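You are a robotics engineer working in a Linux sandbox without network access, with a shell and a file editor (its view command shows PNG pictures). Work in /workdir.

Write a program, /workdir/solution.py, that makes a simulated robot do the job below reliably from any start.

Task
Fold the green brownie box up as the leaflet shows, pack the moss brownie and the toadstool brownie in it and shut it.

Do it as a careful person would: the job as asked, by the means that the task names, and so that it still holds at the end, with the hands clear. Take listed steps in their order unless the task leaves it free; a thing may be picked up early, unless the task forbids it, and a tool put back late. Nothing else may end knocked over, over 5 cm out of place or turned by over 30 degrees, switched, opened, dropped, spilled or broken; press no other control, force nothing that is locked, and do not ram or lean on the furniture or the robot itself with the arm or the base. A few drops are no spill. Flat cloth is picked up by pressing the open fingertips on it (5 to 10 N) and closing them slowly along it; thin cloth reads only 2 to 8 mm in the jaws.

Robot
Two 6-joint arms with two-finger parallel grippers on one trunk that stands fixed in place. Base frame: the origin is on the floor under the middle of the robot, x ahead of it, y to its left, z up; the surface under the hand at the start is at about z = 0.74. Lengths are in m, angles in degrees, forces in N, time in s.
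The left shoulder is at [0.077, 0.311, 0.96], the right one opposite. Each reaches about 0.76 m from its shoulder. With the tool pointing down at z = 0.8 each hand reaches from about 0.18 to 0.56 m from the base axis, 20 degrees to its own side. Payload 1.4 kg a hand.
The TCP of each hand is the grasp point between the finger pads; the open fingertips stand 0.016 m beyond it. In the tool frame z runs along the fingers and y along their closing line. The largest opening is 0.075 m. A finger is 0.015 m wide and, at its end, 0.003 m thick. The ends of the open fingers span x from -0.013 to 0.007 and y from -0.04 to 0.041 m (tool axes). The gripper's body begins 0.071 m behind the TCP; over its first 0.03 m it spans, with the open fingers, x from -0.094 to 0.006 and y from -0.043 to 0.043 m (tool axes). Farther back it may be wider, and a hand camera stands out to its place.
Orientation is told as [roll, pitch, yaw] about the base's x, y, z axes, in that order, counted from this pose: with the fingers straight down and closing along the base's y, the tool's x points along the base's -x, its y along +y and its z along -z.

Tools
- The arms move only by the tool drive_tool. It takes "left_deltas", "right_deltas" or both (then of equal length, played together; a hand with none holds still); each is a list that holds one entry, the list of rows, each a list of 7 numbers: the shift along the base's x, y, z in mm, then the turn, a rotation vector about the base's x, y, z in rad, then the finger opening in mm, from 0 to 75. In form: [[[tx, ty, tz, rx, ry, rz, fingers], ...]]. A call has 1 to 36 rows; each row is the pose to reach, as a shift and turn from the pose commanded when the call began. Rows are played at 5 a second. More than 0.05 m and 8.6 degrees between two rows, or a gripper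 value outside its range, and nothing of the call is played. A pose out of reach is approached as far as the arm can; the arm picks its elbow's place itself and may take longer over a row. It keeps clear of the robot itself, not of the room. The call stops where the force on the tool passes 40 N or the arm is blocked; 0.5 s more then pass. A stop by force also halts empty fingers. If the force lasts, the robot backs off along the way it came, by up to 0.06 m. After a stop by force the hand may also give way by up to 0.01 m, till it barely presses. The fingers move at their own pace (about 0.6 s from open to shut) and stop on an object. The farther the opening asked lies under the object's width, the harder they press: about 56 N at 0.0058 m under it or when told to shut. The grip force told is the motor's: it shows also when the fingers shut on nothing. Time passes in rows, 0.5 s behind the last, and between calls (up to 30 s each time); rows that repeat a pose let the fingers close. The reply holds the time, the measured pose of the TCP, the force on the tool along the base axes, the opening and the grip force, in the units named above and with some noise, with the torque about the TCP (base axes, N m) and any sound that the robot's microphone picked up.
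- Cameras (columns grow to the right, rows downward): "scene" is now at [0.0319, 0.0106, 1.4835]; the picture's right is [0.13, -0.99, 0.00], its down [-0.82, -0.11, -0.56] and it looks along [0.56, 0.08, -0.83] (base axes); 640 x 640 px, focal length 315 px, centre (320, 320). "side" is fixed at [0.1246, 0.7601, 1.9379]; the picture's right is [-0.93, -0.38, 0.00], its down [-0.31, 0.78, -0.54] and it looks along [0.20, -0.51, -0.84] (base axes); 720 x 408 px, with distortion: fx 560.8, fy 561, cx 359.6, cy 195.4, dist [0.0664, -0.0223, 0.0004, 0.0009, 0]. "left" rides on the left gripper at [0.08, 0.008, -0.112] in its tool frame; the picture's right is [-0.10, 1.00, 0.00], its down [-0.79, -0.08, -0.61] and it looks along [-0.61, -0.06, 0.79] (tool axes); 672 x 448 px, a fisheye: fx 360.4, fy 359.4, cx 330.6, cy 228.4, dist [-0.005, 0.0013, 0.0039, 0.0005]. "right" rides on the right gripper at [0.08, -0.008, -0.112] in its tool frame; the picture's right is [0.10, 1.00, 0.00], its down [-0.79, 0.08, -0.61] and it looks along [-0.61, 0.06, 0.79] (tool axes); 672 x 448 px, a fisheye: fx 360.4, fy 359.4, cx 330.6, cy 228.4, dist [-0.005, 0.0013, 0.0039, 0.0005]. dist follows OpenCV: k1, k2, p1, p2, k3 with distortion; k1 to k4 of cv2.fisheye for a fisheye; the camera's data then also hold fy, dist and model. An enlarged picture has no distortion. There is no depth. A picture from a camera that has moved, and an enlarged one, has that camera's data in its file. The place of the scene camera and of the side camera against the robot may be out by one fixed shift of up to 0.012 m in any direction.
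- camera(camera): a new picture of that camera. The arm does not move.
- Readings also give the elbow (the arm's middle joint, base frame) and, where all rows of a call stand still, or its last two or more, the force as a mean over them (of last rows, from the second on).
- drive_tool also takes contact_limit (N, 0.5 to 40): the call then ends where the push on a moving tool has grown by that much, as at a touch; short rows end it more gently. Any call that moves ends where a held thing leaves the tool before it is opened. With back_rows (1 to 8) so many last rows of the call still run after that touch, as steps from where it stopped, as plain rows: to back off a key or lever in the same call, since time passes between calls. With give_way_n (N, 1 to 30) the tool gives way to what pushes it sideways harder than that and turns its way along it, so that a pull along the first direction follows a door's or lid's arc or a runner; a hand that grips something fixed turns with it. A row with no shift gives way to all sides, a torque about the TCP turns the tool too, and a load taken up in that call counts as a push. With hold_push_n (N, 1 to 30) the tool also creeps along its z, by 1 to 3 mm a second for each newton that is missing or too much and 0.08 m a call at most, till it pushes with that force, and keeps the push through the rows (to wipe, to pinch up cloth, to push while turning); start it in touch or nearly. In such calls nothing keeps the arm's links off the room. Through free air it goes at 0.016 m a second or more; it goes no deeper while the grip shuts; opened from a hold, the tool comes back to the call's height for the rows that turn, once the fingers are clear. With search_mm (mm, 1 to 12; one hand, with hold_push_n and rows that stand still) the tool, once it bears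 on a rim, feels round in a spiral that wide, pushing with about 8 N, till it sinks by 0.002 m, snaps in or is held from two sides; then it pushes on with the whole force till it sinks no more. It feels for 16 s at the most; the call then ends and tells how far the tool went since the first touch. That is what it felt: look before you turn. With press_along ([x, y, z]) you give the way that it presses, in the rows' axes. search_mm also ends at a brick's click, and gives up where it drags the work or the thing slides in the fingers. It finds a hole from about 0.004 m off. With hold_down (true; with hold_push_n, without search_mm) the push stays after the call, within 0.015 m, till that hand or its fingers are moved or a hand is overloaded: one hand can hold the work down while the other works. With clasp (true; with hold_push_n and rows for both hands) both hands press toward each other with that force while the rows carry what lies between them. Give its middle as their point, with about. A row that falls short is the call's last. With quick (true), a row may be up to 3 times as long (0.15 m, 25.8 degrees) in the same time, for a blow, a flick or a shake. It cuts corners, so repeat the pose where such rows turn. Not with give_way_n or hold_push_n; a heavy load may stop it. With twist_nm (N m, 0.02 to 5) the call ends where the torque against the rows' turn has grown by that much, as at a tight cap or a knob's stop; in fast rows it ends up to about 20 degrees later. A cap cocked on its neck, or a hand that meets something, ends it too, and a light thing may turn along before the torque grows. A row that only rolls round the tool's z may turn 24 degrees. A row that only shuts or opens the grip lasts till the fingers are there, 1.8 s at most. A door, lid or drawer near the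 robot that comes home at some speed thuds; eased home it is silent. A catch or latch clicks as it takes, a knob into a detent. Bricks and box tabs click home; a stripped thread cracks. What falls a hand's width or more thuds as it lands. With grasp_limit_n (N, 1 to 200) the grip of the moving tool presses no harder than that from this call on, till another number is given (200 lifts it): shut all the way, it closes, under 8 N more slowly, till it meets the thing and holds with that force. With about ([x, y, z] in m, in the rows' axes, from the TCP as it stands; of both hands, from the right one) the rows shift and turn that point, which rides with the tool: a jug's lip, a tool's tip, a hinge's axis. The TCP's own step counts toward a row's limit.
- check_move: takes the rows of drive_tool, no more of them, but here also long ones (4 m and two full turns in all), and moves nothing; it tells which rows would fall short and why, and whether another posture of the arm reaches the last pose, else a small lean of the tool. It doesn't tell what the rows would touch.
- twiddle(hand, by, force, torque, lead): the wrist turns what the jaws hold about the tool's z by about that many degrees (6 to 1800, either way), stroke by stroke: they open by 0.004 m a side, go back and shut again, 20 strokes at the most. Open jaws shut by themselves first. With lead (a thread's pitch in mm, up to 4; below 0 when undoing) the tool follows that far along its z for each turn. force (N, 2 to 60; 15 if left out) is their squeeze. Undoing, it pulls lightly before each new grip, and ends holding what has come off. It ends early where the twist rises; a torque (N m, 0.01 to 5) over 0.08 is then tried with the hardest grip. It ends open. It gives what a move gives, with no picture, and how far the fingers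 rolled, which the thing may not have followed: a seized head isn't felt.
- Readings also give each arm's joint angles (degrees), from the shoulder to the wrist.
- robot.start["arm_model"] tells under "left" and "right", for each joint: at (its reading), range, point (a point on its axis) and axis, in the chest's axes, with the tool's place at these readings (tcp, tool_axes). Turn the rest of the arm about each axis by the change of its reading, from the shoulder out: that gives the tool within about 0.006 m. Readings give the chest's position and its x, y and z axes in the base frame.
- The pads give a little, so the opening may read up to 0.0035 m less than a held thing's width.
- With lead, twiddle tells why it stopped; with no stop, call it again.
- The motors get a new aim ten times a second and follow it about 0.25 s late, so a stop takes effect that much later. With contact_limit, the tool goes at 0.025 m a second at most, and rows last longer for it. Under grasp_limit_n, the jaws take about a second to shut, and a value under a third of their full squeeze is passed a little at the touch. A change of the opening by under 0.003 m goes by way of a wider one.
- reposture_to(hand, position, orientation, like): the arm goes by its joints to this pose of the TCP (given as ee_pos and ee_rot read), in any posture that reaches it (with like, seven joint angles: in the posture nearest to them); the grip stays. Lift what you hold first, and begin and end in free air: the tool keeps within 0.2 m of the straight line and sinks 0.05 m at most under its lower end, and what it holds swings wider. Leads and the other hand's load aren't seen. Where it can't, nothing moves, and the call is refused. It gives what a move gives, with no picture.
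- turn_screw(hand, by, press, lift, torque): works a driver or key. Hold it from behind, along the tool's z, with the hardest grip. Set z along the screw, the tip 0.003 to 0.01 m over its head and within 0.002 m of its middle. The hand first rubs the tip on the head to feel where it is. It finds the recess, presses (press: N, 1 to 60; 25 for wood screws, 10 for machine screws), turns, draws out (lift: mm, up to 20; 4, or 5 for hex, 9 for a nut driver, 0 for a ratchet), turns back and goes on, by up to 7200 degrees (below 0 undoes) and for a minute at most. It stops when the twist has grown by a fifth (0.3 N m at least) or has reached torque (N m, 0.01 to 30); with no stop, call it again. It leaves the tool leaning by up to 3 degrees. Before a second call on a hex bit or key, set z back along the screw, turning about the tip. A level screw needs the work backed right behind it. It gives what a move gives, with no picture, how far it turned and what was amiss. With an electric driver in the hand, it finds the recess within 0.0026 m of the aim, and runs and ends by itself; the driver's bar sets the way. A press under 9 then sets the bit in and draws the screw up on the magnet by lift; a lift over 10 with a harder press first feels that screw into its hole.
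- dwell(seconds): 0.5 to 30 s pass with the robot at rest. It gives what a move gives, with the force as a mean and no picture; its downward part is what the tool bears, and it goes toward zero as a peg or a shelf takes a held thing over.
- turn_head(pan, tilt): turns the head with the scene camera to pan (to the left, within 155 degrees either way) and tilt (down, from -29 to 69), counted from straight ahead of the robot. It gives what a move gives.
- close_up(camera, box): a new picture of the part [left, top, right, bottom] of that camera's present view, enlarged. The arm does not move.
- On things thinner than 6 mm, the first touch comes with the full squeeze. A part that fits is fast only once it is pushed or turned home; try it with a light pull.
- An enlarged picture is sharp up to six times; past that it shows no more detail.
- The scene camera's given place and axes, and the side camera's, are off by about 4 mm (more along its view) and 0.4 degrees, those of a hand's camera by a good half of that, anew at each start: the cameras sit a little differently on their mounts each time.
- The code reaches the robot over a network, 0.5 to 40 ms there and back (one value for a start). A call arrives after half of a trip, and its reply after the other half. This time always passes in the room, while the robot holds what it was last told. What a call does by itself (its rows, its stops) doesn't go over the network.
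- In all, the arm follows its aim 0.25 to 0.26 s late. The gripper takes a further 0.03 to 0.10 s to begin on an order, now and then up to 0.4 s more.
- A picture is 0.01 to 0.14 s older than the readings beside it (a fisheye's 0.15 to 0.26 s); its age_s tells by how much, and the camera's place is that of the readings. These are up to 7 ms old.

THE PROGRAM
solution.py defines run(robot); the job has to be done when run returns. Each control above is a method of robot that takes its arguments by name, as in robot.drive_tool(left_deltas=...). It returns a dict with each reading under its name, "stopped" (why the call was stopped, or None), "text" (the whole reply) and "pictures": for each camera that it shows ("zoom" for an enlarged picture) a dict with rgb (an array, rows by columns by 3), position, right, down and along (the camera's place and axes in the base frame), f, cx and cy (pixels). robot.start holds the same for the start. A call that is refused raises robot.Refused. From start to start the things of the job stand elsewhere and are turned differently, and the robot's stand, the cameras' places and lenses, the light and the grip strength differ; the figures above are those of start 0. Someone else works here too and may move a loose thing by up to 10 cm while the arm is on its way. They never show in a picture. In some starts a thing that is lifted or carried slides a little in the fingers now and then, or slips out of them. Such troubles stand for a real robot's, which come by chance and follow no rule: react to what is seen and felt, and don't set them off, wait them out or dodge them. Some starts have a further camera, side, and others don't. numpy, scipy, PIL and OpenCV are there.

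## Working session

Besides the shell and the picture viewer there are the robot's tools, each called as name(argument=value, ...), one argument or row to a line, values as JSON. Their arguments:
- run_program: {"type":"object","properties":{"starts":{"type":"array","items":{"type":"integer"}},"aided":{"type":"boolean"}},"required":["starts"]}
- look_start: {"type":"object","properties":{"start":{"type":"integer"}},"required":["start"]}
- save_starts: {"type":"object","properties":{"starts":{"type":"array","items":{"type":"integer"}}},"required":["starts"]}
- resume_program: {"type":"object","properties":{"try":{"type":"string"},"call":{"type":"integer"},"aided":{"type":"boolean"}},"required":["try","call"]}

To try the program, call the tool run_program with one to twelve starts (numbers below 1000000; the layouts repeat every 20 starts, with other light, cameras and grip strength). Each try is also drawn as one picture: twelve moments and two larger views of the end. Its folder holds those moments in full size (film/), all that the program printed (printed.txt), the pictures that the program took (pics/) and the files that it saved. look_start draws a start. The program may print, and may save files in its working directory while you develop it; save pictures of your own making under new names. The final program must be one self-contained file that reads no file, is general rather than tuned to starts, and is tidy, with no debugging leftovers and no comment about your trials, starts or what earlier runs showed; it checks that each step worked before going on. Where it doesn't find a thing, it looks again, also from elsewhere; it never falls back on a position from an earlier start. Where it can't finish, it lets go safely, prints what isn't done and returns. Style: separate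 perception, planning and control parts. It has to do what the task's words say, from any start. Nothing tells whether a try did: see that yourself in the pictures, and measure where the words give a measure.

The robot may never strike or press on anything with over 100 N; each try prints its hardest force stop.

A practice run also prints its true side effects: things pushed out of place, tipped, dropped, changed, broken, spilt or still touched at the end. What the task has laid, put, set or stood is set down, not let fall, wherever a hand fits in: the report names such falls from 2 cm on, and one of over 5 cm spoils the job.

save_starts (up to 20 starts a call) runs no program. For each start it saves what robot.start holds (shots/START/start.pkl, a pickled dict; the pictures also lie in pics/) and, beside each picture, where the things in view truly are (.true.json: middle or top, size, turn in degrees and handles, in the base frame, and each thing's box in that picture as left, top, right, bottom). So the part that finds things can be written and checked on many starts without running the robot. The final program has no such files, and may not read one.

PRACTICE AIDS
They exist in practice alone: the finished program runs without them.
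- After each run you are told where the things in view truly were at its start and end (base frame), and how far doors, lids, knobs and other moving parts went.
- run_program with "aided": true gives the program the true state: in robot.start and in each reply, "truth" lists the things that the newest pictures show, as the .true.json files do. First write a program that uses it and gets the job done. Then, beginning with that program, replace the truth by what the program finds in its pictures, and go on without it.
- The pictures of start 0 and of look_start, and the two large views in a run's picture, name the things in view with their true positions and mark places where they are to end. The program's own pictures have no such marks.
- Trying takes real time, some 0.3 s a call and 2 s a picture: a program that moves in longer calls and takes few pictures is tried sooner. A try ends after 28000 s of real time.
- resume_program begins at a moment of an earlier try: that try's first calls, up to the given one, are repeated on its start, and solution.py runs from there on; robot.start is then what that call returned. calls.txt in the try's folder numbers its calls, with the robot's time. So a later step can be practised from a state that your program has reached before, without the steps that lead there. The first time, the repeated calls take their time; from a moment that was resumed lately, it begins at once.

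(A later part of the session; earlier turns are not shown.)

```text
truly, at the end (base frame, m): green brownie box middle [0.412, -0.097, 0.741], turned -176.0 degrees; moss brownie middle [0.383, -0.11, 0.753], turned 4.0 degrees; green brownie box inside top [0.412, -0.099, 0.743], turned -176.0 degrees; toadstool brownie middle [0.443, -0.107, 0.753], turned 2.0 degrees; wafer ridge roll middle [0.298, 0.47, 0.76], turned 0.0 degrees; marble wafer board middle [0.298, 0.47, 0.748], turned -90.0 degrees; cottage fence middle [0.408, 0.425, 0.771], turned -90.0 degrees; cottage door middle [0.408, 0.522, 0.775], turned -90.0 degrees; forked fir half middle [0.458, 0.408, 0.788], turned -90.0 degrees; forked fir half middle [0.458, 0.512, 0.788], turned -90.0 degrees; fir drying rack middle [0.458, 0.46, 0.749], turned -90.0 degrees; pointed fir half middle [0.508, 0.408, 0.792], turned -90.0 degrees; pointed fir half middle [0.508, 0.512, 0.792], turned -90.0 degrees; green brownie box right back ear middle [0.375, -0.168, 0.773], turned to 89.5 degrees (shut 90.0, open 0.0); green brownie box back wall middle [0.417, -0.169, 0.773], turned to 88.1 degrees (shut 90.0, open 0.0); marble brownie board middle [0.448, 0.191, 0.744], turned 91.0 degrees
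truly, parts that move: green brownie box right side turns from 90 (shut) to 0 (open) degrees: -0 at the start, -0 to 160.6 on the way, 90.7 at the end; green brownie box front wall turns from 90 (shut) to 0 (open) degrees: -0 at the start, -7.6 to 90.4 on the way, 89.6 at the end; green brownie box right front ear turns from 90 (shut) to 0 (open) degrees: -0 at the start, -76.4 to 151.3 on the way, 89.6 at the end; green brownie box back wall turns from 90 (shut) to 0 (open) degrees: -0 at the start, -2.1 to 90.4 on the way, 88.1 at the end; green brownie box right back ear turns from 90 (shut) to 0 (open) degrees: 0 at the start, -76.3 to 152.8 on the way, 89.5 at the end; green brownie box wall top turns from 90 (shut) to 0 (open) degrees: -0 at the start, -0.3 to 97.8 on the way, 80.5 at the end; green brownie box left side turns from 90 (shut) to 0 (open) degrees: -0 at the start, -0 to 160 on the way, 89.8 at the end; green brownie box lid flap turns from 90 (shut) to 0 (open) degrees: -0 at the start, -13.7 to 118.4 on the way, 85.2 at the end
Trying to tuck the lid in: the flap didn't go in
The box is folded, packed and shut.

start 111: the program ran to its end; ended at 1068 s after 669 calls; force stops 0; side effects: none; picture: runs/053_start111/film.png
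truly, at the start (base frame, m): green brownie box middle [0.394, -0.152, 0.741], turned 169.0 degrees; moss brownie middle [0.406, 0.136, 0.758], turned -91.0 degrees; green brownie box inside top [0.394, -0.153, 0.743], turned 169.0 degrees; toadstool brownie middle [0.526, 0.133, 0.758], turned -91.0 degrees; green brownie box right side middle [0.293, -0.131, 0.741], turned to -0.0 degrees (shut 90.0, open 0.0); green brownie box right back ear middle [0.274, -0.227, 0.741], turned to 0.0 degrees (shut 90.0, open 0.0); green brownie box back wall middle [0.374, -0.253, 0.741], turned to -0.0 degrees (shut 90.0, open 0.0); green brownie box right front ear middle [0.313, -0.036, 0.741], turned to -0.0 degrees (shut 90.0, open 0.0); green brownie box front wall middle [0.415, -0.05, 0.741], turned to -0.0 degrees (shut 90.0, open 0.0); green brownie box right lid wing middle [0.265, -0.334, 0.741], turned to 0.0 degrees (shut 90.0, open 0.0); green brownie box wall top middle [0.422, -0.016, 0.741], turned to -0.0 degrees (shut 90.0, open 0.0); green brownie box lid middle [0.354, -0.349, 0.741], turned to -0.0 degrees (shut 90.0, open 0.0); green brownie box left side middle [0.495, -0.172, 0.741], turned to -0.0 degrees (shut 90.0, open 0.0); green brownie box left back ear middle [0.476, -0.268, 0.741], turned to 0.0 degrees (shut 90.0, open 0.0); marble brownie board middle [0.466, 0.135, 0.744], turned -91.0 degrees; green brownie box inner wall middle [0.428, 0.018, 0.741], turned to -0.0 degrees (shut 90.0, open 0.0)
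truly, at the end (base frame, m): green brownie box middle [0.398, -0.108, 0.741], turned -179.0 degrees; moss brownie middle [0.369, -0.119, 0.753], turned -177.0 degrees; green brownie box inside top [0.398, -0.11, 0.743], turned -179.0 degrees; toadstool brownie middle [0.427, -0.121, 0.753], turned 179.0 degrees; wafer ridge roll middle [0.348, 0.42, 0.76], turned 0.0 degrees; marble wafer board middle [0.348, 0.42, 0.748], turned -90.0 degrees; cottage door middle [0.458, 0.472, 0.775], turned -90.0 degrees; cottage fence middle [0.458, 0.375, 0.771], turned -90.0 degrees; green brownie box right lid wing middle [0.333, -0.202, 0.859], turned to 92.9 degrees (shut 90.0, open 0.0); green brownie box lid middle [0.399, -0.224, 0.855], turned to 40.3 degrees (shut 90.0, open 0.0); green brownie box lid flap middle [0.399, -0.202, 0.931], turned to 69.4 degrees (shut 90.0, open 0.0); forked fir half middle [0.508, 0.462, 0.788], turned -90.0 degrees; forked fir half middle [0.508, 0.358, 0.788], turned -90.0 degrees; fir drying rack middle [0.508, 0.41, 0.749], turned -90.0 degrees; green brownie box left lid wing middle [0.465, -0.2, 0.859], turned to 92.6 degrees (shut 90.0, open 0.0); green brownie box back wall middle [0.399, -0.201, 0.765], turned to 47.9 degrees (shut 90.0, open 0.0)
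truly, parts that move: green brownie box right side turns from 90 (shut) to 0 (open) degrees: -0 at the start, -0 to 161 on the way, 89.9 at the end; green brownie box right back ear turns from 90 (shut) to 0 (open) degrees: 0 at the start, -77.5 to 152.3 on the way, 89.5 at the end; green brownie box back wall turns from 90 (shut) to 0 (open) degrees: -0 at the start, -2.4 to 90.4 on the way, 47.9 at the end; green brownie box right front ear turns from 90 (shut) to 0 (open) degrees: -0 at the start, -77.6 to 150.9 on the way, 89.6 at the end; green brownie box front wall turns from 90 (shut) to 0 (open) degrees: -0 at the start, -7.5 to 90.4 on the way, 89.6 at the end; green brownie box right lid wing turns from 90 (shut) to 0 (open) degrees: 0 at the start, -0.6 to 158.4 on the way, 92.9 at the end; green brownie box wall top turns from 90 (shut) to 0 (open) degrees: -0 at the start, -0.3 to 96.7 on the way, 81.3 at the end; green brownie box lid turns from 90 (shut) to 0 (open) degrees: -0 at the start, -1 to 71.4 on the way, 40.3 at the end
Trying to pack the toadstool brownie: left hand out of reach, approached as far as the arm can: row 18 (row 18: the arm can't take that pose from this posture; short by 0.012 m and 3.0 degrees)
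Trying to tuck the lid in: the flap didn't go in
Trying to tuck the lid in: the flap didn't go in
Trying to tuck the lid in: the flap didn't go in
Trying to tuck the lid in: the flap didn't go in
Trying to tuck the lid in: the flap didn't go in
Trying to tuck the lid in: the flap didn't go in
halted

start 114: the program ran to its end; ended at 814 s after 495 calls; force stops 0; side effects: none; picture: runs/053_start114/film.png
truly, at the start (base frame, m): green brownie box middle [0.276, -0.108, 0.741], turned -166.0 degrees; moss brownie middle [0.425, 0.257, 0.758], turned 100.0 degrees; green brownie box inside top [0.276, -0.11, 0.743], turned -166.0 degrees; toadstool brownie middle [0.307, 0.237, 0.758], turned 100.0 degrees; marble brownie board middle [0.366, 0.247, 0.744], turned 100.0 degrees; green brownie box left side middle [0.376, -0.083, 0.741], turned to -0.0 degrees (shut 90.0, open 0.0); green brownie box back wall middle [0.301, -0.208, 0.741], turned to -0.0 degrees (shut 90.0, open 0.0); green brownie box left back ear middle [0.4, -0.178, 0.741], turned to 0.0 degrees (shut 90.0, open 0.0); green brownie box front wall middle [0.251, -0.008, 0.741], turned to -0.0 degrees (shut 90.0, open 0.0); green brownie box left front ear middle [0.353, 0.011, 0.741], turned to -0.0 degrees (shut 90.0, open 0.0); green brownie box right side middle [0.176, -0.133, 0.741], turned to -0.0 degrees (shut 90.0, open 0.0); green brownie box wall top middle [0.243, 0.026, 0.741], turned to -0.0 degrees (shut 90.0, open 0.0); green brownie box right back ear middle [0.2, -0.228, 0.741], turned to 0.0 degrees (shut 90.0, open 0.0); forked fir half middle [0.408, 0.408, 0.788], turned -90.0 degrees; green brownie box right front ear middle [0.153, -0.038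, 0.741], turned to -0.0 degrees (shut 90.0, open 0.0); cottage fence middle [0.358, 0.425, 0.771], turned -90.0 degrees
truly, at the end (base frame, m): green brownie box middle [0.405, -0.1, 0.741], turned -177.0 degrees; moss brownie middle [0.375, -0.115, 0.753], turned 5.0 degrees; green brownie box inside top [0.405, -0.101, 0.743], turned -177.0 degrees; toadstool brownie middle [0.436, -0.108, 0.753], turned 2.0 degrees; wafer ridge roll middle [0.248, 0.47, 0.76], turned 0.0 degrees; cottage fence middle [0.358, 0.425, 0.771], turned -90.0 degrees; marble wafer board middle [0.248, 0.47, 0.748], turned -90.0 degrees; forked fir half middle [0.408, 0.408, 0.788], turned -90.0 degrees; cottage door middle [0.358, 0.522, 0.775], turned -90.0 degrees; forked fir half middle [0.408, 0.512, 0.788], turned -90.0 degrees; fir drying rack middle [0.408, 0.46, 0.749], turned -90.0 degrees; pointed fir half middle [0.458, 0.408, 0.792], turned -90.0 degrees; pointed fir half middle [0.458, 0.512, 0.792], turned -90.0 degrees; marble brownie board middle [0.366, 0.247, 0.744], turned 100.0 degrees; green brownie box right back ear middle [0.366, -0.17, 0.773], turned to 89.5 degrees (shut 90.0, open 0.0); green brownie box back wall middle [0.408, -0.172, 0.773], turned to 88.1 degrees (shut 90.0, open 0.0)
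truly, parts that move: green brownie box left side turns from 90 (shut) to 0 (open) degrees: -0 at the start, -0 to 159.9 on the way, 90.2 at the end; green brownie box back wall turns from 90 (shut) to 0 (open) degrees: -0 at the start, -2.2 to 90.4 on the way, 88.1 at the end; green brownie box left back ear turns from 90 (shut) to 0 (open) degrees: 0 at the start, -73.8 to 151.4 on the way, 89.5 at the end; green brownie box front wall turns from 90 (shut) to 0 (open) degrees: -0 at the start, -6.3 to 90.4 on the way, 89.6 at the end; green brownie box left front ear turns from 90 (shut) to 0 (open) degrees: -0 at the start, -73.9 to 150.9 on the way, 89.6 at the end; green brownie box right side turns from 90 (shut) to 0 (open) degrees: -0 at the start, -0 to 160.9 on the way, 90.8 at the end; green brownie box wall top turns from 90 (shut) to 0 (open) degrees: -0 at the start, -0.3 to 97.1 on the way, 80.1 at the end; green brownie box right back ear turns from 90 (shut) to 0 (open) degrees: 0 at the start, -77.2 to 153.1 on the way, 89.5 at the end
Trying to pack the toadstool brownie: left hand out of reach, approached as far as the arm can: row 2 (row 2: the arm would meet the robot's body; short by 0.005 m and 0.0 degrees)
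Trying to pack the toadstool brownie: left hand out of reach, approached as far as the arm can: row 2 (row 2: the arm would meet the robot's body; short by 0.005 m and 0.0 degrees)
Trying to pack the toadstool brownie: left hand out of reach, approached as far as the arm can: row 2 (row 2: the arm would meet the robot's body; short by 0.01 m and 3.0 degrees)
Trying to tuck the lid in: the wings didn't go in
The box is folded, packed and shut.

start 115: the program ran to its end; ended at 1070 s after 640 calls; force stops 0; side effects: none; picture: runs/053_start115/film.png
truly, at the start (base frame, m): green brownie box middle [0.305, -0.119, 0.741], turned 176.0 degrees; moss brownie middle [0.519, 0.138, 0.758], turned 81.0 degrees; green brownie box inside top [0.305, -0.121, 0.743], turned 176.0 degrees; toadstool brownie middle [0.401, 0.156, 0.758], turned 81.0 degrees; wafer ridge roll middle [0.248, 0.42, 0.76], turned 0.0 degrees; cottage door middle [0.358, 0.472, 0.775], turned -90.0 degrees; marble wafer board middle [0.248, 0.42, 0.748], turned -90.0 degrees; forked fir half middle [0.408, 0.462, 0.788], turned -90.0 degrees; cottage fence middle [0.358, 0.375, 0.771], turned -90.0 degrees; forked fir half middle [0.408, 0.358, 0.788], turned -90.0 degrees; fir drying rack middle [0.408, 0.41, 0.749], turned -90.0 degrees; pointed fir half middle [0.458, 0.462, 0.792], turned -90.0 degrees; green brownie box back wall middle [0.298, -0.222, 0.741], turned to -0.0 degrees (shut 90.0, open 0.0); green brownie box right side middle [0.202, -0.113, 0.741], turned to -0.0 degrees (shut 90.0, open 0.0); green brownie box left side middle [0.408, -0.126, 0.741], turned to -0.0 degrees (shut 90.0, open 0.0); green brownie box right back ear middle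 [0.196, -0.21, 0.741], turned to 0.0 degrees (shut 90.0, open 0.0)
truly, at the end (base frame, m): green brownie box middle [0.407, -0.101, 0.741], turned -177.0 degrees; moss brownie middle [0.379, -0.11, 0.753], turned 2.0 degrees; green brownie box inside top [0.408, -0.103, 0.743], turned -177.0 degrees; toadstool brownie middle [0.439, -0.114, 0.753], turned 3.0 degrees; wafer ridge roll middle [0.248, 0.42, 0.76], turned 0.0 degrees; cottage door middle [0.358, 0.472, 0.775], turned -90.0 degrees; marble wafer board middle [0.248, 0.42, 0.748], turned -90.0 degrees; cottage fence middle [0.358, 0.375, 0.771], turned -90.0 degrees; forked fir half middle [0.408, 0.462, 0.788], turned -90.0 degrees; forked fir half middle [0.408, 0.358, 0.788], turned -90.0 degrees; fir drying rack middle [0.408, 0.41, 0.749], turned -90.0 degrees; pointed fir half middle [0.458, 0.462, 0.792], turned -90.0 degrees; pointed fir half middle [0.458, 0.358, 0.792], turned -90.0 degrees; green brownie box right back ear middle [0.369, -0.172, 0.773], turned to 89.5 degrees (shut 90.0, open 0.0); green brownie box back wall middle [0.411, -0.174, 0.773], turned to 88.1 degrees (shut 90.0, open 0.0); green brownie box left back ear middle [0.453, -0.168, 0.773], turned to 89.5 degrees (shut 90.0, open 0.0)
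truly, parts that move: green brownie box back wall turns from 90 (shut) to 0 (open) degrees: -0 at the start, -2.1 to 90.4 on the way, 88.1 at the end; green brownie box right side turns from 90 (shut) to 0 (open) degrees: -0 at the start, -0 to 160.5 on the way, 90.3 at the end; green brownie box left side turns from 90 (shut) to 0 (open) degrees: -0 at the start, -0 to 160.5 on the way, 89.8 at the end; green brownie box right back ear turns from 90 (shut) to 0 (open) degrees: 0 at the start, -76 to 152.2 on the way, 89.5 at the end; green brownie box lid flap turns from 90 (shut) to 0 (open) degrees: -0 at the start, -17.7 to 113.2 on the way, 85.2 at the end; green brownie box lid turns from 90 (shut) to 0 (open) degrees: -0 at the start, -1.9 to 94.8 on the way, 94.7 at the end; green brownie box right lid wing turns from 90 (shut) to 0 (open) degrees: 0 at the start, -0.1 to 158.3 on the way, 93 at the end; green brownie box left lid wing turns from 90 (shut) to 0 (open) degrees: 0 at the start, -0.7 to 156.2 on the way, 92.3 at the end
Trying to fold the near wing up: the right jaws closed to 0.0 mm
Trying to fold the near wing up: the card doesn't look as it should
Trying to fold the near wing up: the right jaws closed to 0.0 mm
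Trying to fold the near wing up: the right jaws closed to 0.0 mm
Trying to fold the near wing up: the right jaws closed to 0.0 mm
The box is folded, packed and shut.

start 117: the program ran to its end; ended at 825 s after 472 calls; force stops 1, the hardest at 41 N; side effects: none; picture: runs/053_start117/film.png
truly, at the start (base frame, m): green brownie box middle [0.352, -0.173, 0.741], turned -165.0 degrees; moss brownie middle [0.553, 0.045, 0.758], turned -7.0 degrees; green brownie box inside top [0.352, -0.175, 0.743], turned -165.0 degrees; toadstool brownie middle [0.568, 0.164, 0.758], turned -7.0 degrees; cottage door middle [0.408, 0.422, 0.775], turned -90.0 degrees; forked fir half middle [0.458, 0.412, 0.788], turned -90.0 degrees; green brownie box back wall middle [0.378, -0.273, 0.741], turned to -0.0 degrees (shut 90.0, open 0.0); wafer ridge roll middle [0.298, 0.37, 0.76], turned 0.0 degrees; green brownie box right back ear middle [0.278, -0.294, 0.741], turned to 0.0 degrees (shut 90.0, open 0.0); green brownie box right side middle [0.252, -0.2, 0.741], turned to -0.0 degrees (shut 90.0, open 0.0); pointed fir half middle [0.508, 0.412, 0.792], turned -90.0 degrees; green brownie box left back ear middle [0.477, -0.241, 0.741], turned to 0.0 degrees (shut 90.0, open 0.0); marble wafer board middle [0.298, 0.37, 0.748], turned -90.0 degrees; cottage fence middle [0.408, 0.325, 0.771], turned -90.0 degrees; green brownie box left side middle [0.451, -0.147, 0.741], turned to -0.0 degrees (shut 90.0, open 0.0); green brownie box lid middle [0.404, -0.368, 0.741], turned to -0.0 degrees (shut 90.0, open 0.0)
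truly, at the end (base frame, m): green brownie box middle [0.414, -0.098, 0.741], turned -177.0 degrees; moss brownie middle [0.388, -0.113, 0.753], turned 3.0 degrees; green brownie box inside top [0.414, -0.099, 0.743], turned -177.0 degrees; toadstool brownie middle [0.445, -0.107, 0.753], turned 3.0 degrees; wafer ridge roll middle [0.298, 0.37, 0.76], turned 0.0 degrees; marble wafer board middle [0.298, 0.37, 0.748], turned -90.0 degrees; cottage door middle [0.402, 0.376, 0.775], turned -81.0 degrees; forked fir half middle [0.448, 0.374, 0.788], turned -81.0 degrees; cottage fence middle [0.416, 0.283, 0.771], turned -81.0 degrees; pointed fir half middle [0.497, 0.381, 0.792], turned -81.0 degrees; fir drying rack middle [0.46, 0.324, 0.749], turned -81.0 degrees; forked fir half middle [0.472, 0.273, 0.788], turned -81.0 degrees; green brownie box right back ear middle [0.376, -0.168, 0.773], turned to 89.5 degrees (shut 90.0, open 0.0); pointed fir half middle [0.522, 0.28, 0.792], turned -81.0 degrees; green brownie box back wall middle [0.418, -0.17, 0.773], turned to 88.1 degrees (shut 90.0, open 0.0); green brownie box left back ear middle [0.46, -0.164, 0.773], turned to 89.5 degrees (shut 90.0, open 0.0)
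truly, parts that move: green brownie box back wall turns from 90 (shut) to 0 (open) degrees: -0 at the start, -2 to 90.4 on the way, 88.1 at the end; green brownie box right back ear turns from 90 (shut) to 0 (open) degrees: 0 at the start, -77.6 to 152.7 on the way, 89.5 at the end; green brownie box right side turns from 90 (shut) to 0 (open) degrees: -0 at the start, -0 to 161 on the way, 90.8 at the end; green brownie box left back ear turns from 90 (shut) to 0 (open) degrees: 0 at the start, -74.1 to 149.7 on the way, 89.5 at the end; green brownie box left side turns from 90 (shut) to 0 (open) degrees: -0 at the start, -0 to 159.9 on the way, 89.8 at the end; green brownie box lid turns from 90 (shut) to 0 (open) degrees: -0 at the start, -1.1 to 94.8 on the way, 94.7 at the end; green brownie box right lid wing turns from 90 (shut) to 0 (open) degrees: 0 at the start, -0.2 to 157.4 on the way, 93.1 at the end; green brownie box lid flap turns from 90 (shut) to 0 (open) degrees: -0 at the start, -18.9 to 120.4 on the way, 85.2 at the end
Trying to fold the far front ear in: right hand out of reach, approached as far as the arm can: row 1 (row 1: joint 6 at its end (1 is at the shoulder); short by 0.016 m and 1.0 degrees)
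Trying to fold the far front ear in: stopped in row 4 (left hand): the force on the tool passed its limit at 41 N (the readings are from after the stop); the commanded pose is now the measured one
The box is folded, packed and shut.

start 118: the program ran to its end; ended at 670 s after 394 calls; force stops 1, the hardest at 40 N; side effects: none; picture: runs/053_start118/film.png
truly, at the start (base frame, m): green brownie box middle [0.356, -0.153, 0.741], turned 177.0 degrees; moss brownie middle [0.597, 0.188, 0.758], turned 84.0 degrees; green brownie box inside top [0.356, -0.155, 0.743], turned 177.0 degrees; toadstool brownie middle [0.478, 0.199, 0.758], turned 84.0 degrees; cottage door middle [0.408, 0.472, 0.775], turned -90.0 degrees; wafer ridge roll middle [0.298, 0.42, 0.76], turned 0.0 degrees; forked fir half middle [0.458, 0.462, 0.788], turned -90.0 degrees; marble wafer board middle [0.298, 0.42, 0.748], turned -90.0 degrees; cottage fence middle [0.408, 0.375, 0.771], turned -90.0 degrees; pointed fir half middle [0.508, 0.462, 0.792], turned -90.0 degrees; green brownie box right front ear middle [0.258, -0.05, 0.741], turned to -0.0 degrees (shut 90.0, open 0.0); green brownie box right side middle [0.253, -0.148, 0.741], turned to -0.0 degrees (shut 90.0, open 0.0); fir drying rack middle [0.458, 0.41, 0.749], turned -90.0 degrees; forked fir half middle [0.458, 0.358, 0.788], turned -90.0 degrees; green brownie box front wall middle [0.361, -0.05, 0.741], turned to -0.0 degrees (shut 90.0, open 0.0); green brownie box wall top middle [0.362, -0.015, 0.741], turned to -0.0 degrees (shut 90.0, open 0.0)
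truly, at the end (base frame, m): green brownie box middle [0.374, -0.2, 0.742], turned 177.0 degrees; moss brownie middle [0.597, 0.188, 0.758], turned 84.0 degrees; green brownie box inside top [0.374, -0.202, 0.743], turned 177.0 degrees; toadstool brownie middle [0.478, 0.199, 0.758], turned 84.0 degrees; wafer ridge roll middle [0.298, 0.42, 0.76], turned 0.0 degrees; marble wafer board middle [0.298, 0.42, 0.748], turned -90.0 degrees; green brownie box right lid wing middle [0.271, -0.399, 0.742], turned to 0.3 degrees (shut 90.0, open 0.0); green brownie box lid flap middle [0.356, -0.494, 0.742], turned to 0.3 degrees (shut 90.0, open 0.0); cottage door middle [0.408, 0.472, 0.775], turned -90.0 degrees; green brownie box lid middle [0.362, -0.401, 0.742], turned to -0.0 degrees (shut 90.0, open 0.0); cottage fence middle [0.408, 0.375, 0.771], turned -90.0 degrees; green brownie box right back ear middle [0.277, -0.284, 0.773], turned to -43.6 degrees (shut 90.0, open 0.0); forked fir half middle [0.458, 0.462, 0.788], turned -90.0 degrees; forked fir half middle [0.458, 0.358, 0.788], turned -90.0 degrees; green brownie box back wall middle [0.368, -0.303, 0.742], turned to 0.0 degrees (shut 90.0, open 0.0); green brownie box left lid wing middle [0.452, -0.41, 0.742], turned to 0.5 degrees (shut 90.0, open 0.0)
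truly, parts that move: green brownie box right front ear turns from 90 (shut) to 0 (open) degrees: -0 at the start, -77.4 to 151.1 on the way, 88.8 at the end; green brownie box right side turns from 90 (shut) to 0 (open) degrees: -0 at the start, -0 to 160.9 on the way, 90.6 at the end; green brownie box front wall turns from 90 (shut) to 0 (open) degrees: -0 at the start, -9.4 to 2.4 on the way, -0 at the end; green brownie box wall top turns from 90 (shut) to 0 (open) degrees: -0 at the start, -0.3 to 2.4 on the way, -0 at the end; green brownie box lid flap turns from 90 (shut) to 0 (open) degrees: -0 at the start, -0 to 0.3 on the way, 0.3 at the end; green brownie box right lid wing turns from 90 (shut) to 0 (open) degrees: 0 at the start, 0 to 0.3 on the way, 0.3 at the end; green brownie box lid turns from 90 (shut) to 0 (open) degrees: -0 at the start, -0.1 to 0.1 on the way, -0 at the end; green brownie box left lid wing turns from 90 (shut) to 0 (open) degrees: 0 at the start, 0 to 0.5 on the way, 0.5 at the end
Trying to fold the far back ear in: right hand out of reach, approached as far as the arm can: row 1 (row 1: the arm can't take that pose from this posture; short by 0.0 m and 3.0 degrees)
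Trying to fold the far back ear in: stopped in row 5 (left hand): the force on the tool passed its limit at 40 N (the readings are from after the stop); the commanded pose is now the measured one
Trying to fold the far back ear in: the right jaws closed to 0.0 mm
Trying to fold the far back ear in: the right jaws closed to 0.0 mm
Trying to fold the far back ear in: the right jaws closed to 0.0 mm
Trying to fold the far back ear in: the right jaws closed to 0.0 mm
Trying to fold the far back ear in: the right jaws closed to 0.0 mm
Trying to fold the far back ear in: the right jaws closed to 0.0 mm
Not done: fold the far back ear in; fold the near back ear in; roll the front wall over; click its tabs home; fold the far wing up; fold the near wing up; fold the flap up; pack the moss brownie; pack the toadstool brownie; tuck the lid in; press the lid shut.

start 119: the program ran to its end; ended at 775 s after 438 calls; force stops 0; side effects: bake moss broken; picture: runs/053_start119/film.png
truly, at the start (base frame, m): green brownie box middle [0.345, -0.189, 0.741], turned -170.0 degrees; moss brownie middle [0.554, 0.114, 0.758], turned 107.0 degrees; green brownie box inside top [0.345, -0.191, 0.743], turned -170.0 degrees; toadstool brownie middle [0.44, 0.079, 0.758], turned 107.0 degrees; green brownie box back wall middle [0.364, -0.29, 0.741], turned to -0.0 degrees (shut 90.0, open 0.0); green brownie box right back ear middle [0.262, -0.304, 0.741], turned to 0.0 degrees (shut 90.0, open 0.0); green brownie box lid middle [0.382, -0.387, 0.741], turned to -0.0 degrees (shut 90.0, open 0.0); green brownie box left back ear middle [0.464, -0.266, 0.741], turned to 0.0 degrees (shut 90.0, open 0.0); wafer ridge roll middle [0.298, 0.32, 0.76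], turned 0.0 degrees; green brownie box right lid wing middle [0.293, -0.407, 0.741], turned to 0.0 degrees (shut 90.0, open 0.0); cottage door middle [0.408, 0.372, 0.775], turned -90.0 degrees; green brownie box right side middle [0.244, -0.208, 0.741], turned to -0.0 degrees (shut 90.0, open 0.0); green brownie box left lid wing middle [0.471, -0.374, 0.741], turned to 0.0 degrees (shut 90.0, open 0.0); green brownie box left side middle [0.447, -0.17, 0.741], turned to -0.0 degrees (shut 90.0, open 0.0); marble wafer board middle [0.298, 0.32, 0.748], turned -90.0 degrees; forked fir half middle [0.458, 0.362, 0.788], turned -90.0 degrees
truly, at the end (base frame, m): green brownie box middle [0.386, -0.094, 0.741], turned -177.0 degrees; moss brownie middle [0.358, -0.096, 0.753], turned 2.0 degrees; green brownie box inside top [0.386, -0.096, 0.743], turned -177.0 degrees; toadstool brownie middle [0.418, -0.105, 0.753], turned 3.0 degrees; wafer ridge roll middle [0.298, 0.32, 0.76], turned 0.0 degrees; marble wafer board middle [0.298, 0.32, 0.748], turned -90.0 degrees; cottage door middle [0.408, 0.372, 0.775], turned -90.0 degrees; forked fir half middle [0.458, 0.362, 0.788], turned -90.0 degrees; cottage fence middle [0.408, 0.275, 0.771], turned -90.0 degrees; fir drying rack middle [0.458, 0.31, 0.749], turned -90.0 degrees; pointed fir half middle [0.508, 0.362, 0.792], turned -90.0 degrees; forked fir half middle [0.458, 0.258, 0.788], turned -90.0 degrees; green brownie box right back ear middle [0.348, -0.164, 0.773], turned to 89.5 degrees (shut 90.0, open 0.0); green brownie box back wall middle [0.389, -0.166, 0.773], turned to 88.1 degrees (shut 90.0, open 0.0); pointed fir half middle [0.508, 0.258, 0.792], turned -90.0 degrees; green brownie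 box left back ear middle [0.431, -0.16, 0.773], turned to 89.5 degrees (shut 90.0, open 0.0)
truly, parts that move: green brownie box back wall turns from 90 (shut) to 0 (open) degrees: -0 at the start, -1.9 to 90.4 on the way, 88.1 at the end; green brownie box right back ear turns from 90 (shut) to 0 (open) degrees: 0 at the start, -77.9 to 153.1 on the way, 89.5 at the end; green brownie box lid turns from 90 (shut) to 0 (open) degrees: -0 at the start, -0.5 to 94.8 on the way, 94.7 at the end; green brownie box left back ear turns from 90 (shut) to 0 (open) degrees: 0 at the start, -76.7 to 151.5 on the way, 89.5 at the end; green brownie box right lid wing turns from 90 (shut) to 0 (open) degrees: 0 at the start, -0.6 to 158.6 on the way, 92.7 at the end; green brownie box right side turns from 90 (shut) to 0 (open) degrees: -0 at the start, -0 to 161.1 on the way, 90.7 at the end; green brownie box left lid wing turns from 90 (shut) to 0 (open) degrees: 0 at the start, 0 to 154.9 on the way, 91.8 at the end; green brownie box left side turns from 90 (shut) to 0 (open) degrees: -0 at the start, -0 to 160.7 on the way, 90.1 at the end
Trying to tuck the lid in: the flap didn't go in
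The box is folded, packed and shut.

start 107: the program ran to its end; ended at 202 s after 172 calls; force stops 0; side effects: none; picture: runs/053_start107/film.png
truly, at the start (base frame, m): green brownie box middle [0.272, -0.033, 0.741], turned 167.0 degrees; moss brownie middle [0.417, 0.313, 0.758], turned 108.0 degrees; green brownie box inside top [0.272, -0.034, 0.743], turned 167.0 degrees; toadstool brownie middle [0.303, 0.275, 0.758], turned 108.0 degrees; green brownie box lid flap middle [0.208, -0.32, 0.741], turned to -0.0 degrees (shut 90.0, open 0.0); green brownie box left lid wing middle [0.316, -0.252, 0.741], turned to 0.0 degrees (shut 90.0, open 0.0); green brownie box lid middle [0.229, -0.229, 0.741], turned to -0.0 degrees (shut 90.0, open 0.0); forked fir half middle [0.408, 0.458, 0.788], turned -90.0 degrees; cottage fence middle [0.358, 0.475, 0.771], turned -90.0 degrees; marble brownie board middle [0.36, 0.294, 0.744], turned 108.0 degrees; pointed fir half middle [0.458, 0.458, 0.792], turned -90.0 degrees; wafer ridge roll middle [0.248, 0.52, 0.76], turned 0.0 degrees; green brownie box left back ear middle [0.352, -0.15, 0.741], turned to 0.0 degrees (shut 90.0, open 0.0); green brownie box right lid wing middle [0.14, -0.213, 0.741], turned to 0.0 degrees (shut 90.0, open 0.0); marble wafer board middle [0.248, 0.52, 0.748], turned -90.0 degrees; fir drying rack middle [0.408, 0.51, 0.749], turned -90.0 degrees
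truly, at the end (base frame, m): green brownie box middle [0.272, -0.033, 0.741], turned 167.0 degrees; moss brownie middle [0.417, 0.313, 0.758], turned 108.0 degrees; green brownie box inside top [0.272, -0.034, 0.743], turned 167.0 degrees; toadstool brownie middle [0.303, 0.275, 0.758], turned 108.0 degrees; cottage fence middle [0.358, 0.475, 0.771], turned -90.0 degrees; wafer ridge roll middle [0.248, 0.52, 0.76], turned 0.0 degrees; forked fir half middle [0.408, 0.458, 0.788], turned -90.0 degrees; marble wafer board middle [0.248, 0.52, 0.748], turned -90.0 degrees; cottage door middle [0.358, 0.572, 0.775], turned -90.0 degrees; green brownie box lid flap middle [0.208, -0.32, 0.742], turned to 0.0 degrees (shut 90.0, open 0.0); pointed fir half middle [0.458, 0.458, 0.792], turned -90.0 degrees; fir drying rack middle [0.408, 0.51, 0.749], turned -90.0 degrees; forked fir half middle [0.408, 0.562, 0.788], turned -90.0 degrees; marble brownie board middle [0.36, 0.294, 0.744], turned 108.0 degrees; pointed fir half middle [0.458, 0.562, 0.792], turned -90.0 degrees; green brownie box left lid wing middle [0.316, -0.252, 0.742], turned to -0.0 degrees (shut 90.0, open 0.0)
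truly, parts that move: green brownie box lid flap turns from 90 (shut) to 0 (open) degrees: -0 at the start, -0 to -0 on the way, 0 at the end; green brownie box left lid wing turns from 90 (shut) to 0 (open) degrees: 0 at the start, 0 to 0 on the way, -0 at the end; green brownie box lid turns from 90 (shut) to 0 (open) degrees: -0 at the start, -0 to -0 on the way, -0 at the end; green brownie box left back ear turns from 90 (shut) to 0 (open) degrees: 0 at the start, 0 to 0 on the way, 0 at the end; green brownie box right lid wing turns from 90 (shut) to 0 (open) degrees: 0 at the start, 0 to 0 on the way, 0 at the end; green brownie box right back ear turns from 90 (shut) to 0 (open) degrees: 0 at the start, 0 to 0.1 on the way, 0.1 at the end; green brownie box back wall turns from 90 (shut) to 0 (open) degrees: -0 at the start, -0 to -0 on the way, 0 at the end; green brownie box right side turns from 90 (shut) to 0 (open) degrees: -0 at the start, -0 to 0.1 on the way, 0.1 at the end
Trying to loosen the near side: right hand out of reach, approached as far as the arm can: row 3 (row 3: the arm would meet the robot's body; short by 0.005 m and 0.0 degrees)
Trying to loosen the near side: right hand out of reach, approached as far as the arm can: row 3 (row 3: the arm would meet the robot's body; short by 0.004 m and 1.0 degrees)
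Trying to loosen the near side: right hand out of reach, approached as far as the arm can: row 2 (row 2: the arm would meet the robot's body; short by 0.004 m and 0.0 degrees)
Trying to loosen the near side: right hand out of reach, approached as far as the arm can: row 3 (row 3: the arm would meet the robot's body; short by 0.005 m and 1.0 degrees)
Trying to loosen the near side: right hand out of reach, approached as far as the arm can: row 3 (row 3: the arm would meet the robot's body; short by 0.007 m and 0.0 degrees)
Trying to loosen the near side: right hand out of reach, approached as far as the arm can: row 2 (row 2: the arm would meet the robot's body; short by 0.003 m and 0.0 degrees)
Trying to loosen the near side: the card doesn't look as it should
Trying to loosen the near side: right hand out of reach, approached as far as the arm can: row 3 (row 3: the arm would meet the robot's body; short by 0.006 m and 0.0 degrees)
Not done: loosen the near side; loosen the far side; fold the far side up; fold the near side up; fold the near front ear in; fold the far front ear in; fold the far back ear in; fold the near back ear in; roll the front wall over; click its tabs home; fold the far wing up; fold the near wing up; fold the flap up; pack the moss brownie; pack the toadstool brownie; tuck the lid in; press the lid shut.

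start 103: the program ran to its end; ended at 740 s after 428 calls; force stops 0; side effects: none; picture: runs/053_start103/film.png
truly, at the start (base frame, m): green brownie box middle [0.489, -0.118, 0.741], turned 151.0 degrees; moss brownie middle [0.385, 0.185, 0.758], turned -79.0 degrees; green brownie box inside top [0.489, -0.12, 0.743], turned 151.0 degrees; toadstool brownie middle [0.502, 0.208, 0.758], turned -79.0 degrees; marble brownie board middle [0.444, 0.196, 0.744], turned -79.0 degrees; green brownie box lid flap middle [0.345, -0.375, 0.741], turned to -0.0 degrees (shut 90.0, open 0.0); green brownie box right front ear middle [0.448, 0.018, 0.741], turned to -0.0 degrees (shut 90.0, open 0.0); green brownie box left lid wing middle [0.468, -0.341, 0.741], turned to 0.0 degrees (shut 90.0, open 0.0); green brownie box lid middle [0.391, -0.294, 0.741], turned to -0.0 degrees (shut 90.0, open 0.0); green brownie box right side middle [0.4, -0.068, 0.741], turned to -0.0 degrees (shut 90.0, open 0.0); cottage fence middle [0.458, 0.425, 0.771], turned -90.0 degrees; forked fir half middle [0.508, 0.408, 0.788], turned -90.0 degrees; green brownie box inner wall middle [0.574, 0.032, 0.741], turned to -0.0 degrees (shut 90.0, open 0.0); green brownie box right lid wing middle [0.31, -0.252, 0.741], turned to 0.0 degrees (shut 90.0, open 0.0); green brownie box wall top middle [0.557, 0.002, 0.741], turned to -0.0 degrees (shut 90.0, open 0.0); green brownie box front wall middle [0.54, -0.028, 0.741], turned to -0.0 degrees (shut 90.0, open 0.0)
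truly, at the end (base frame, m): green brownie box middle [0.41, -0.1, 0.741], turned -177.0 degrees; moss brownie middle [0.378, -0.114, 0.753], turned -173.0 degrees; green brownie box inside top [0.41, -0.102, 0.743], turned -177.0 degrees; toadstool brownie middle [0.439, -0.115, 0.753], turned -177.0 degrees; wafer ridge roll middle [0.348, 0.47, 0.76], turned 0.0 degrees; marble wafer board middle [0.348, 0.47, 0.748], turned -90.0 degrees; cottage fence middle [0.458, 0.425, 0.771], turned -90.0 degrees; cottage door middle [0.458, 0.522, 0.775], turned -90.0 degrees; forked fir half middle [0.508, 0.408, 0.788], turned -90.0 degrees; forked fir half middle [0.508, 0.512, 0.788], turned -90.0 degrees; fir drying rack middle [0.508, 0.46, 0.749], turned -90.0 degrees; pointed fir half middle [0.558, 0.408, 0.792], turned -90.0 degrees; green brownie box right back ear middle [0.371, -0.171, 0.773], turned to 89.5 degrees (shut 90.0, open 0.0); pointed fir half middle [0.558, 0.512, 0.792], turned -90.0 degrees; green brownie box back wall middle [0.414, -0.173, 0.773], turned to 88.1 degrees (shut 90.0, open 0.0); marble brownie board middle [0.444, 0.196, 0.744], turned -79.0 degrees
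truly, parts that move: green brownie box lid flap turns from 90 (shut) to 0 (open) degrees: -0 at the start, -17.1 to 115.9 on the way, 85.2 at the end; green brownie box right front ear turns from 90 (shut) to 0 (open) degrees: -0 at the start, -77.4 to 150.9 on the way, 89.6 at the end; green brownie box left lid wing turns from 90 (shut) to 0 (open) degrees: 0 at the start, 0 to 154.3 on the way, 91.5 at the end; green brownie box lid turns from 90 (shut) to 0 (open) degrees: -0 at the start, -2.1 to 94.8 on the way, 94.7 at the end; green brownie box right side turns from 90 (shut) to 0 (open) degrees: -0 at the start, -0 to 160.9 on the way, 89.8 at the end; green brownie box inner wall turns from 90 (shut) to 0 (open) degrees: -0 at the start, -0.1 to 108.9 on the way, 97.3 at the end; green brownie box right lid wing turns from 90 (shut) to 0 (open) degrees: 0 at the start, -0.5 to 158.1 on the way, 93.7 at the end; green brownie box wall top turns from 90 (shut) to 0 (open) degrees: -0 at the start, -0.3 to 97.8 on the way, 82 at the end
The box is folded, packed and shut.

start 109: the program ran to its end; ended at 1083 s after 683 calls; force stops 0; side effects: none; picture: runs/053_start109/film.png
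truly, at the start (base frame, m): green brownie box middle [0.365, -0.219, 0.741], turned 166.0 degrees; moss brownie middle [0.369, 0.096, 0.758], turned -101.0 degrees; green brownie box inside top [0.364, -0.221, 0.743], turned 166.0 degrees; toadstool brownie middle [0.487, 0.073, 0.758], turned -101.0 degrees; wafer ridge roll middle [0.298, 0.32, 0.76], turned 0.0 degrees; cottage door middle [0.408, 0.372, 0.775], turned -90.0 degrees; marble wafer board middle [0.298, 0.32, 0.748], turned -90.0 degrees; forked fir half middle [0.458, 0.362, 0.788], turned -90.0 degrees; green brownie box right side middle [0.264, -0.195, 0.741], turned to -0.0 degrees (shut 90.0, open 0.0); cottage fence middle [0.408, 0.275, 0.771], turned -90.0 degrees; green brownie box right front ear middle [0.288, -0.1, 0.741], turned to -0.0 degrees (shut 90.0, open 0.0); green brownie box right back ear middle [0.242, -0.29, 0.741], turned to 0.0 degrees (shut 90.0, open 0.0); green brownie box front wall middle [0.389, -0.119, 0.741], turned to -0.0 degrees (shut 90.0, open 0.0); pointed fir half middle [0.508, 0.362, 0.792], turned -90.0 degrees; forked fir half middle [0.458, 0.258, 0.788], turned -90.0 degrees; fir drying rack middle [0.458, 0.31, 0.749], turned -90.0 degrees
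truly, at the end (base frame, m): green brownie box middle [0.407, -0.102, 0.741], turned 179.0 degrees; moss brownie middle [0.377, -0.109, 0.753], turned -179.0 degrees; green brownie box inside top [0.407, -0.104, 0.743], turned 179.0 degrees; toadstool brownie middle [0.437, -0.113, 0.753], turned 178.0 degrees; wafer ridge roll middle [0.298, 0.32, 0.76], turned 0.0 degrees; cottage door middle [0.408, 0.372, 0.775], turned -90.0 degrees; marble wafer board middle [0.298, 0.32, 0.748], turned -90.0 degrees; forked fir half middle [0.458, 0.362, 0.788], turned -90.0 degrees; green brownie box right lid wing middle [0.34, -0.194, 0.859], turned to 93.7 degrees (shut 90.0, open 0.0); green brownie box lid middle [0.405, -0.219, 0.855], turned to 40.1 degrees (shut 90.0, open 0.0); green brownie box lid flap middle [0.406, -0.197, 0.932], turned to 68.2 degrees (shut 90.0, open 0.0); cottage fence middle [0.408, 0.275, 0.771], turned -90.0 degrees; pointed fir half middle [0.508, 0.362, 0.792], turned -90.0 degrees; fir drying rack middle [0.458, 0.31, 0.749], turned -90.0 degrees; forked fir half middle [0.458, 0.258, 0.788], turned -90.0 degrees; green brownie box left lid wing middle [0.472, -0.196, 0.859], turned to 92.6 degrees (shut 90.0, open 0.0)
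truly, parts that move: green brownie box right side turns from 90 (shut) to 0 (open) degrees: -0 at the start, -0 to 160.9 on the way, 89.9 at the end; green brownie box right front ear turns from 90 (shut) to 0 (open) degrees: -0 at the start, -77.2 to 151.2 on the way, 89.6 at the end; green brownie box right back ear turns from 90 (shut) to 0 (open) degrees: 0 at the start, -77.2 to 152.3 on the way, 89.9 at the end; green brownie box front wall turns from 90 (shut) to 0 (open) degrees: -0 at the start, -7.6 to 90.4 on the way, 89.6 at the end; green brownie box lid turns from 90 (shut) to 0 (open) degrees: -0 at the start, -1 to 70.6 on the way, 40.1 at the end; green brownie box right lid wing turns from 90 (shut) to 0 (open) degrees: 0 at the start, -0.1 to 157.9 on the way, 93.7 at the end; green brownie box lid flap turns from 90 (shut) to 0 (open) degrees: -0 at the start, -19.1 to 115.5 on the way, 68.2 at the end; green brownie box left lid wing turns from 90 (shut) to 0 (open) degrees: 0 at the start, 0 to 156.9 on the way, 92.6 at the end
Trying to tuck the lid in: the flap didn't go in
Trying to tuck the lid in: the flap didn't go in
Trying to tuck the lid in: the flap didn't go in
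Trying to tuck the lid in: the flap didn't go in
Trying to tuck the lid in: the flap didn't go in
Trying to tuck the lid in: the flap didn't go in
halted
```

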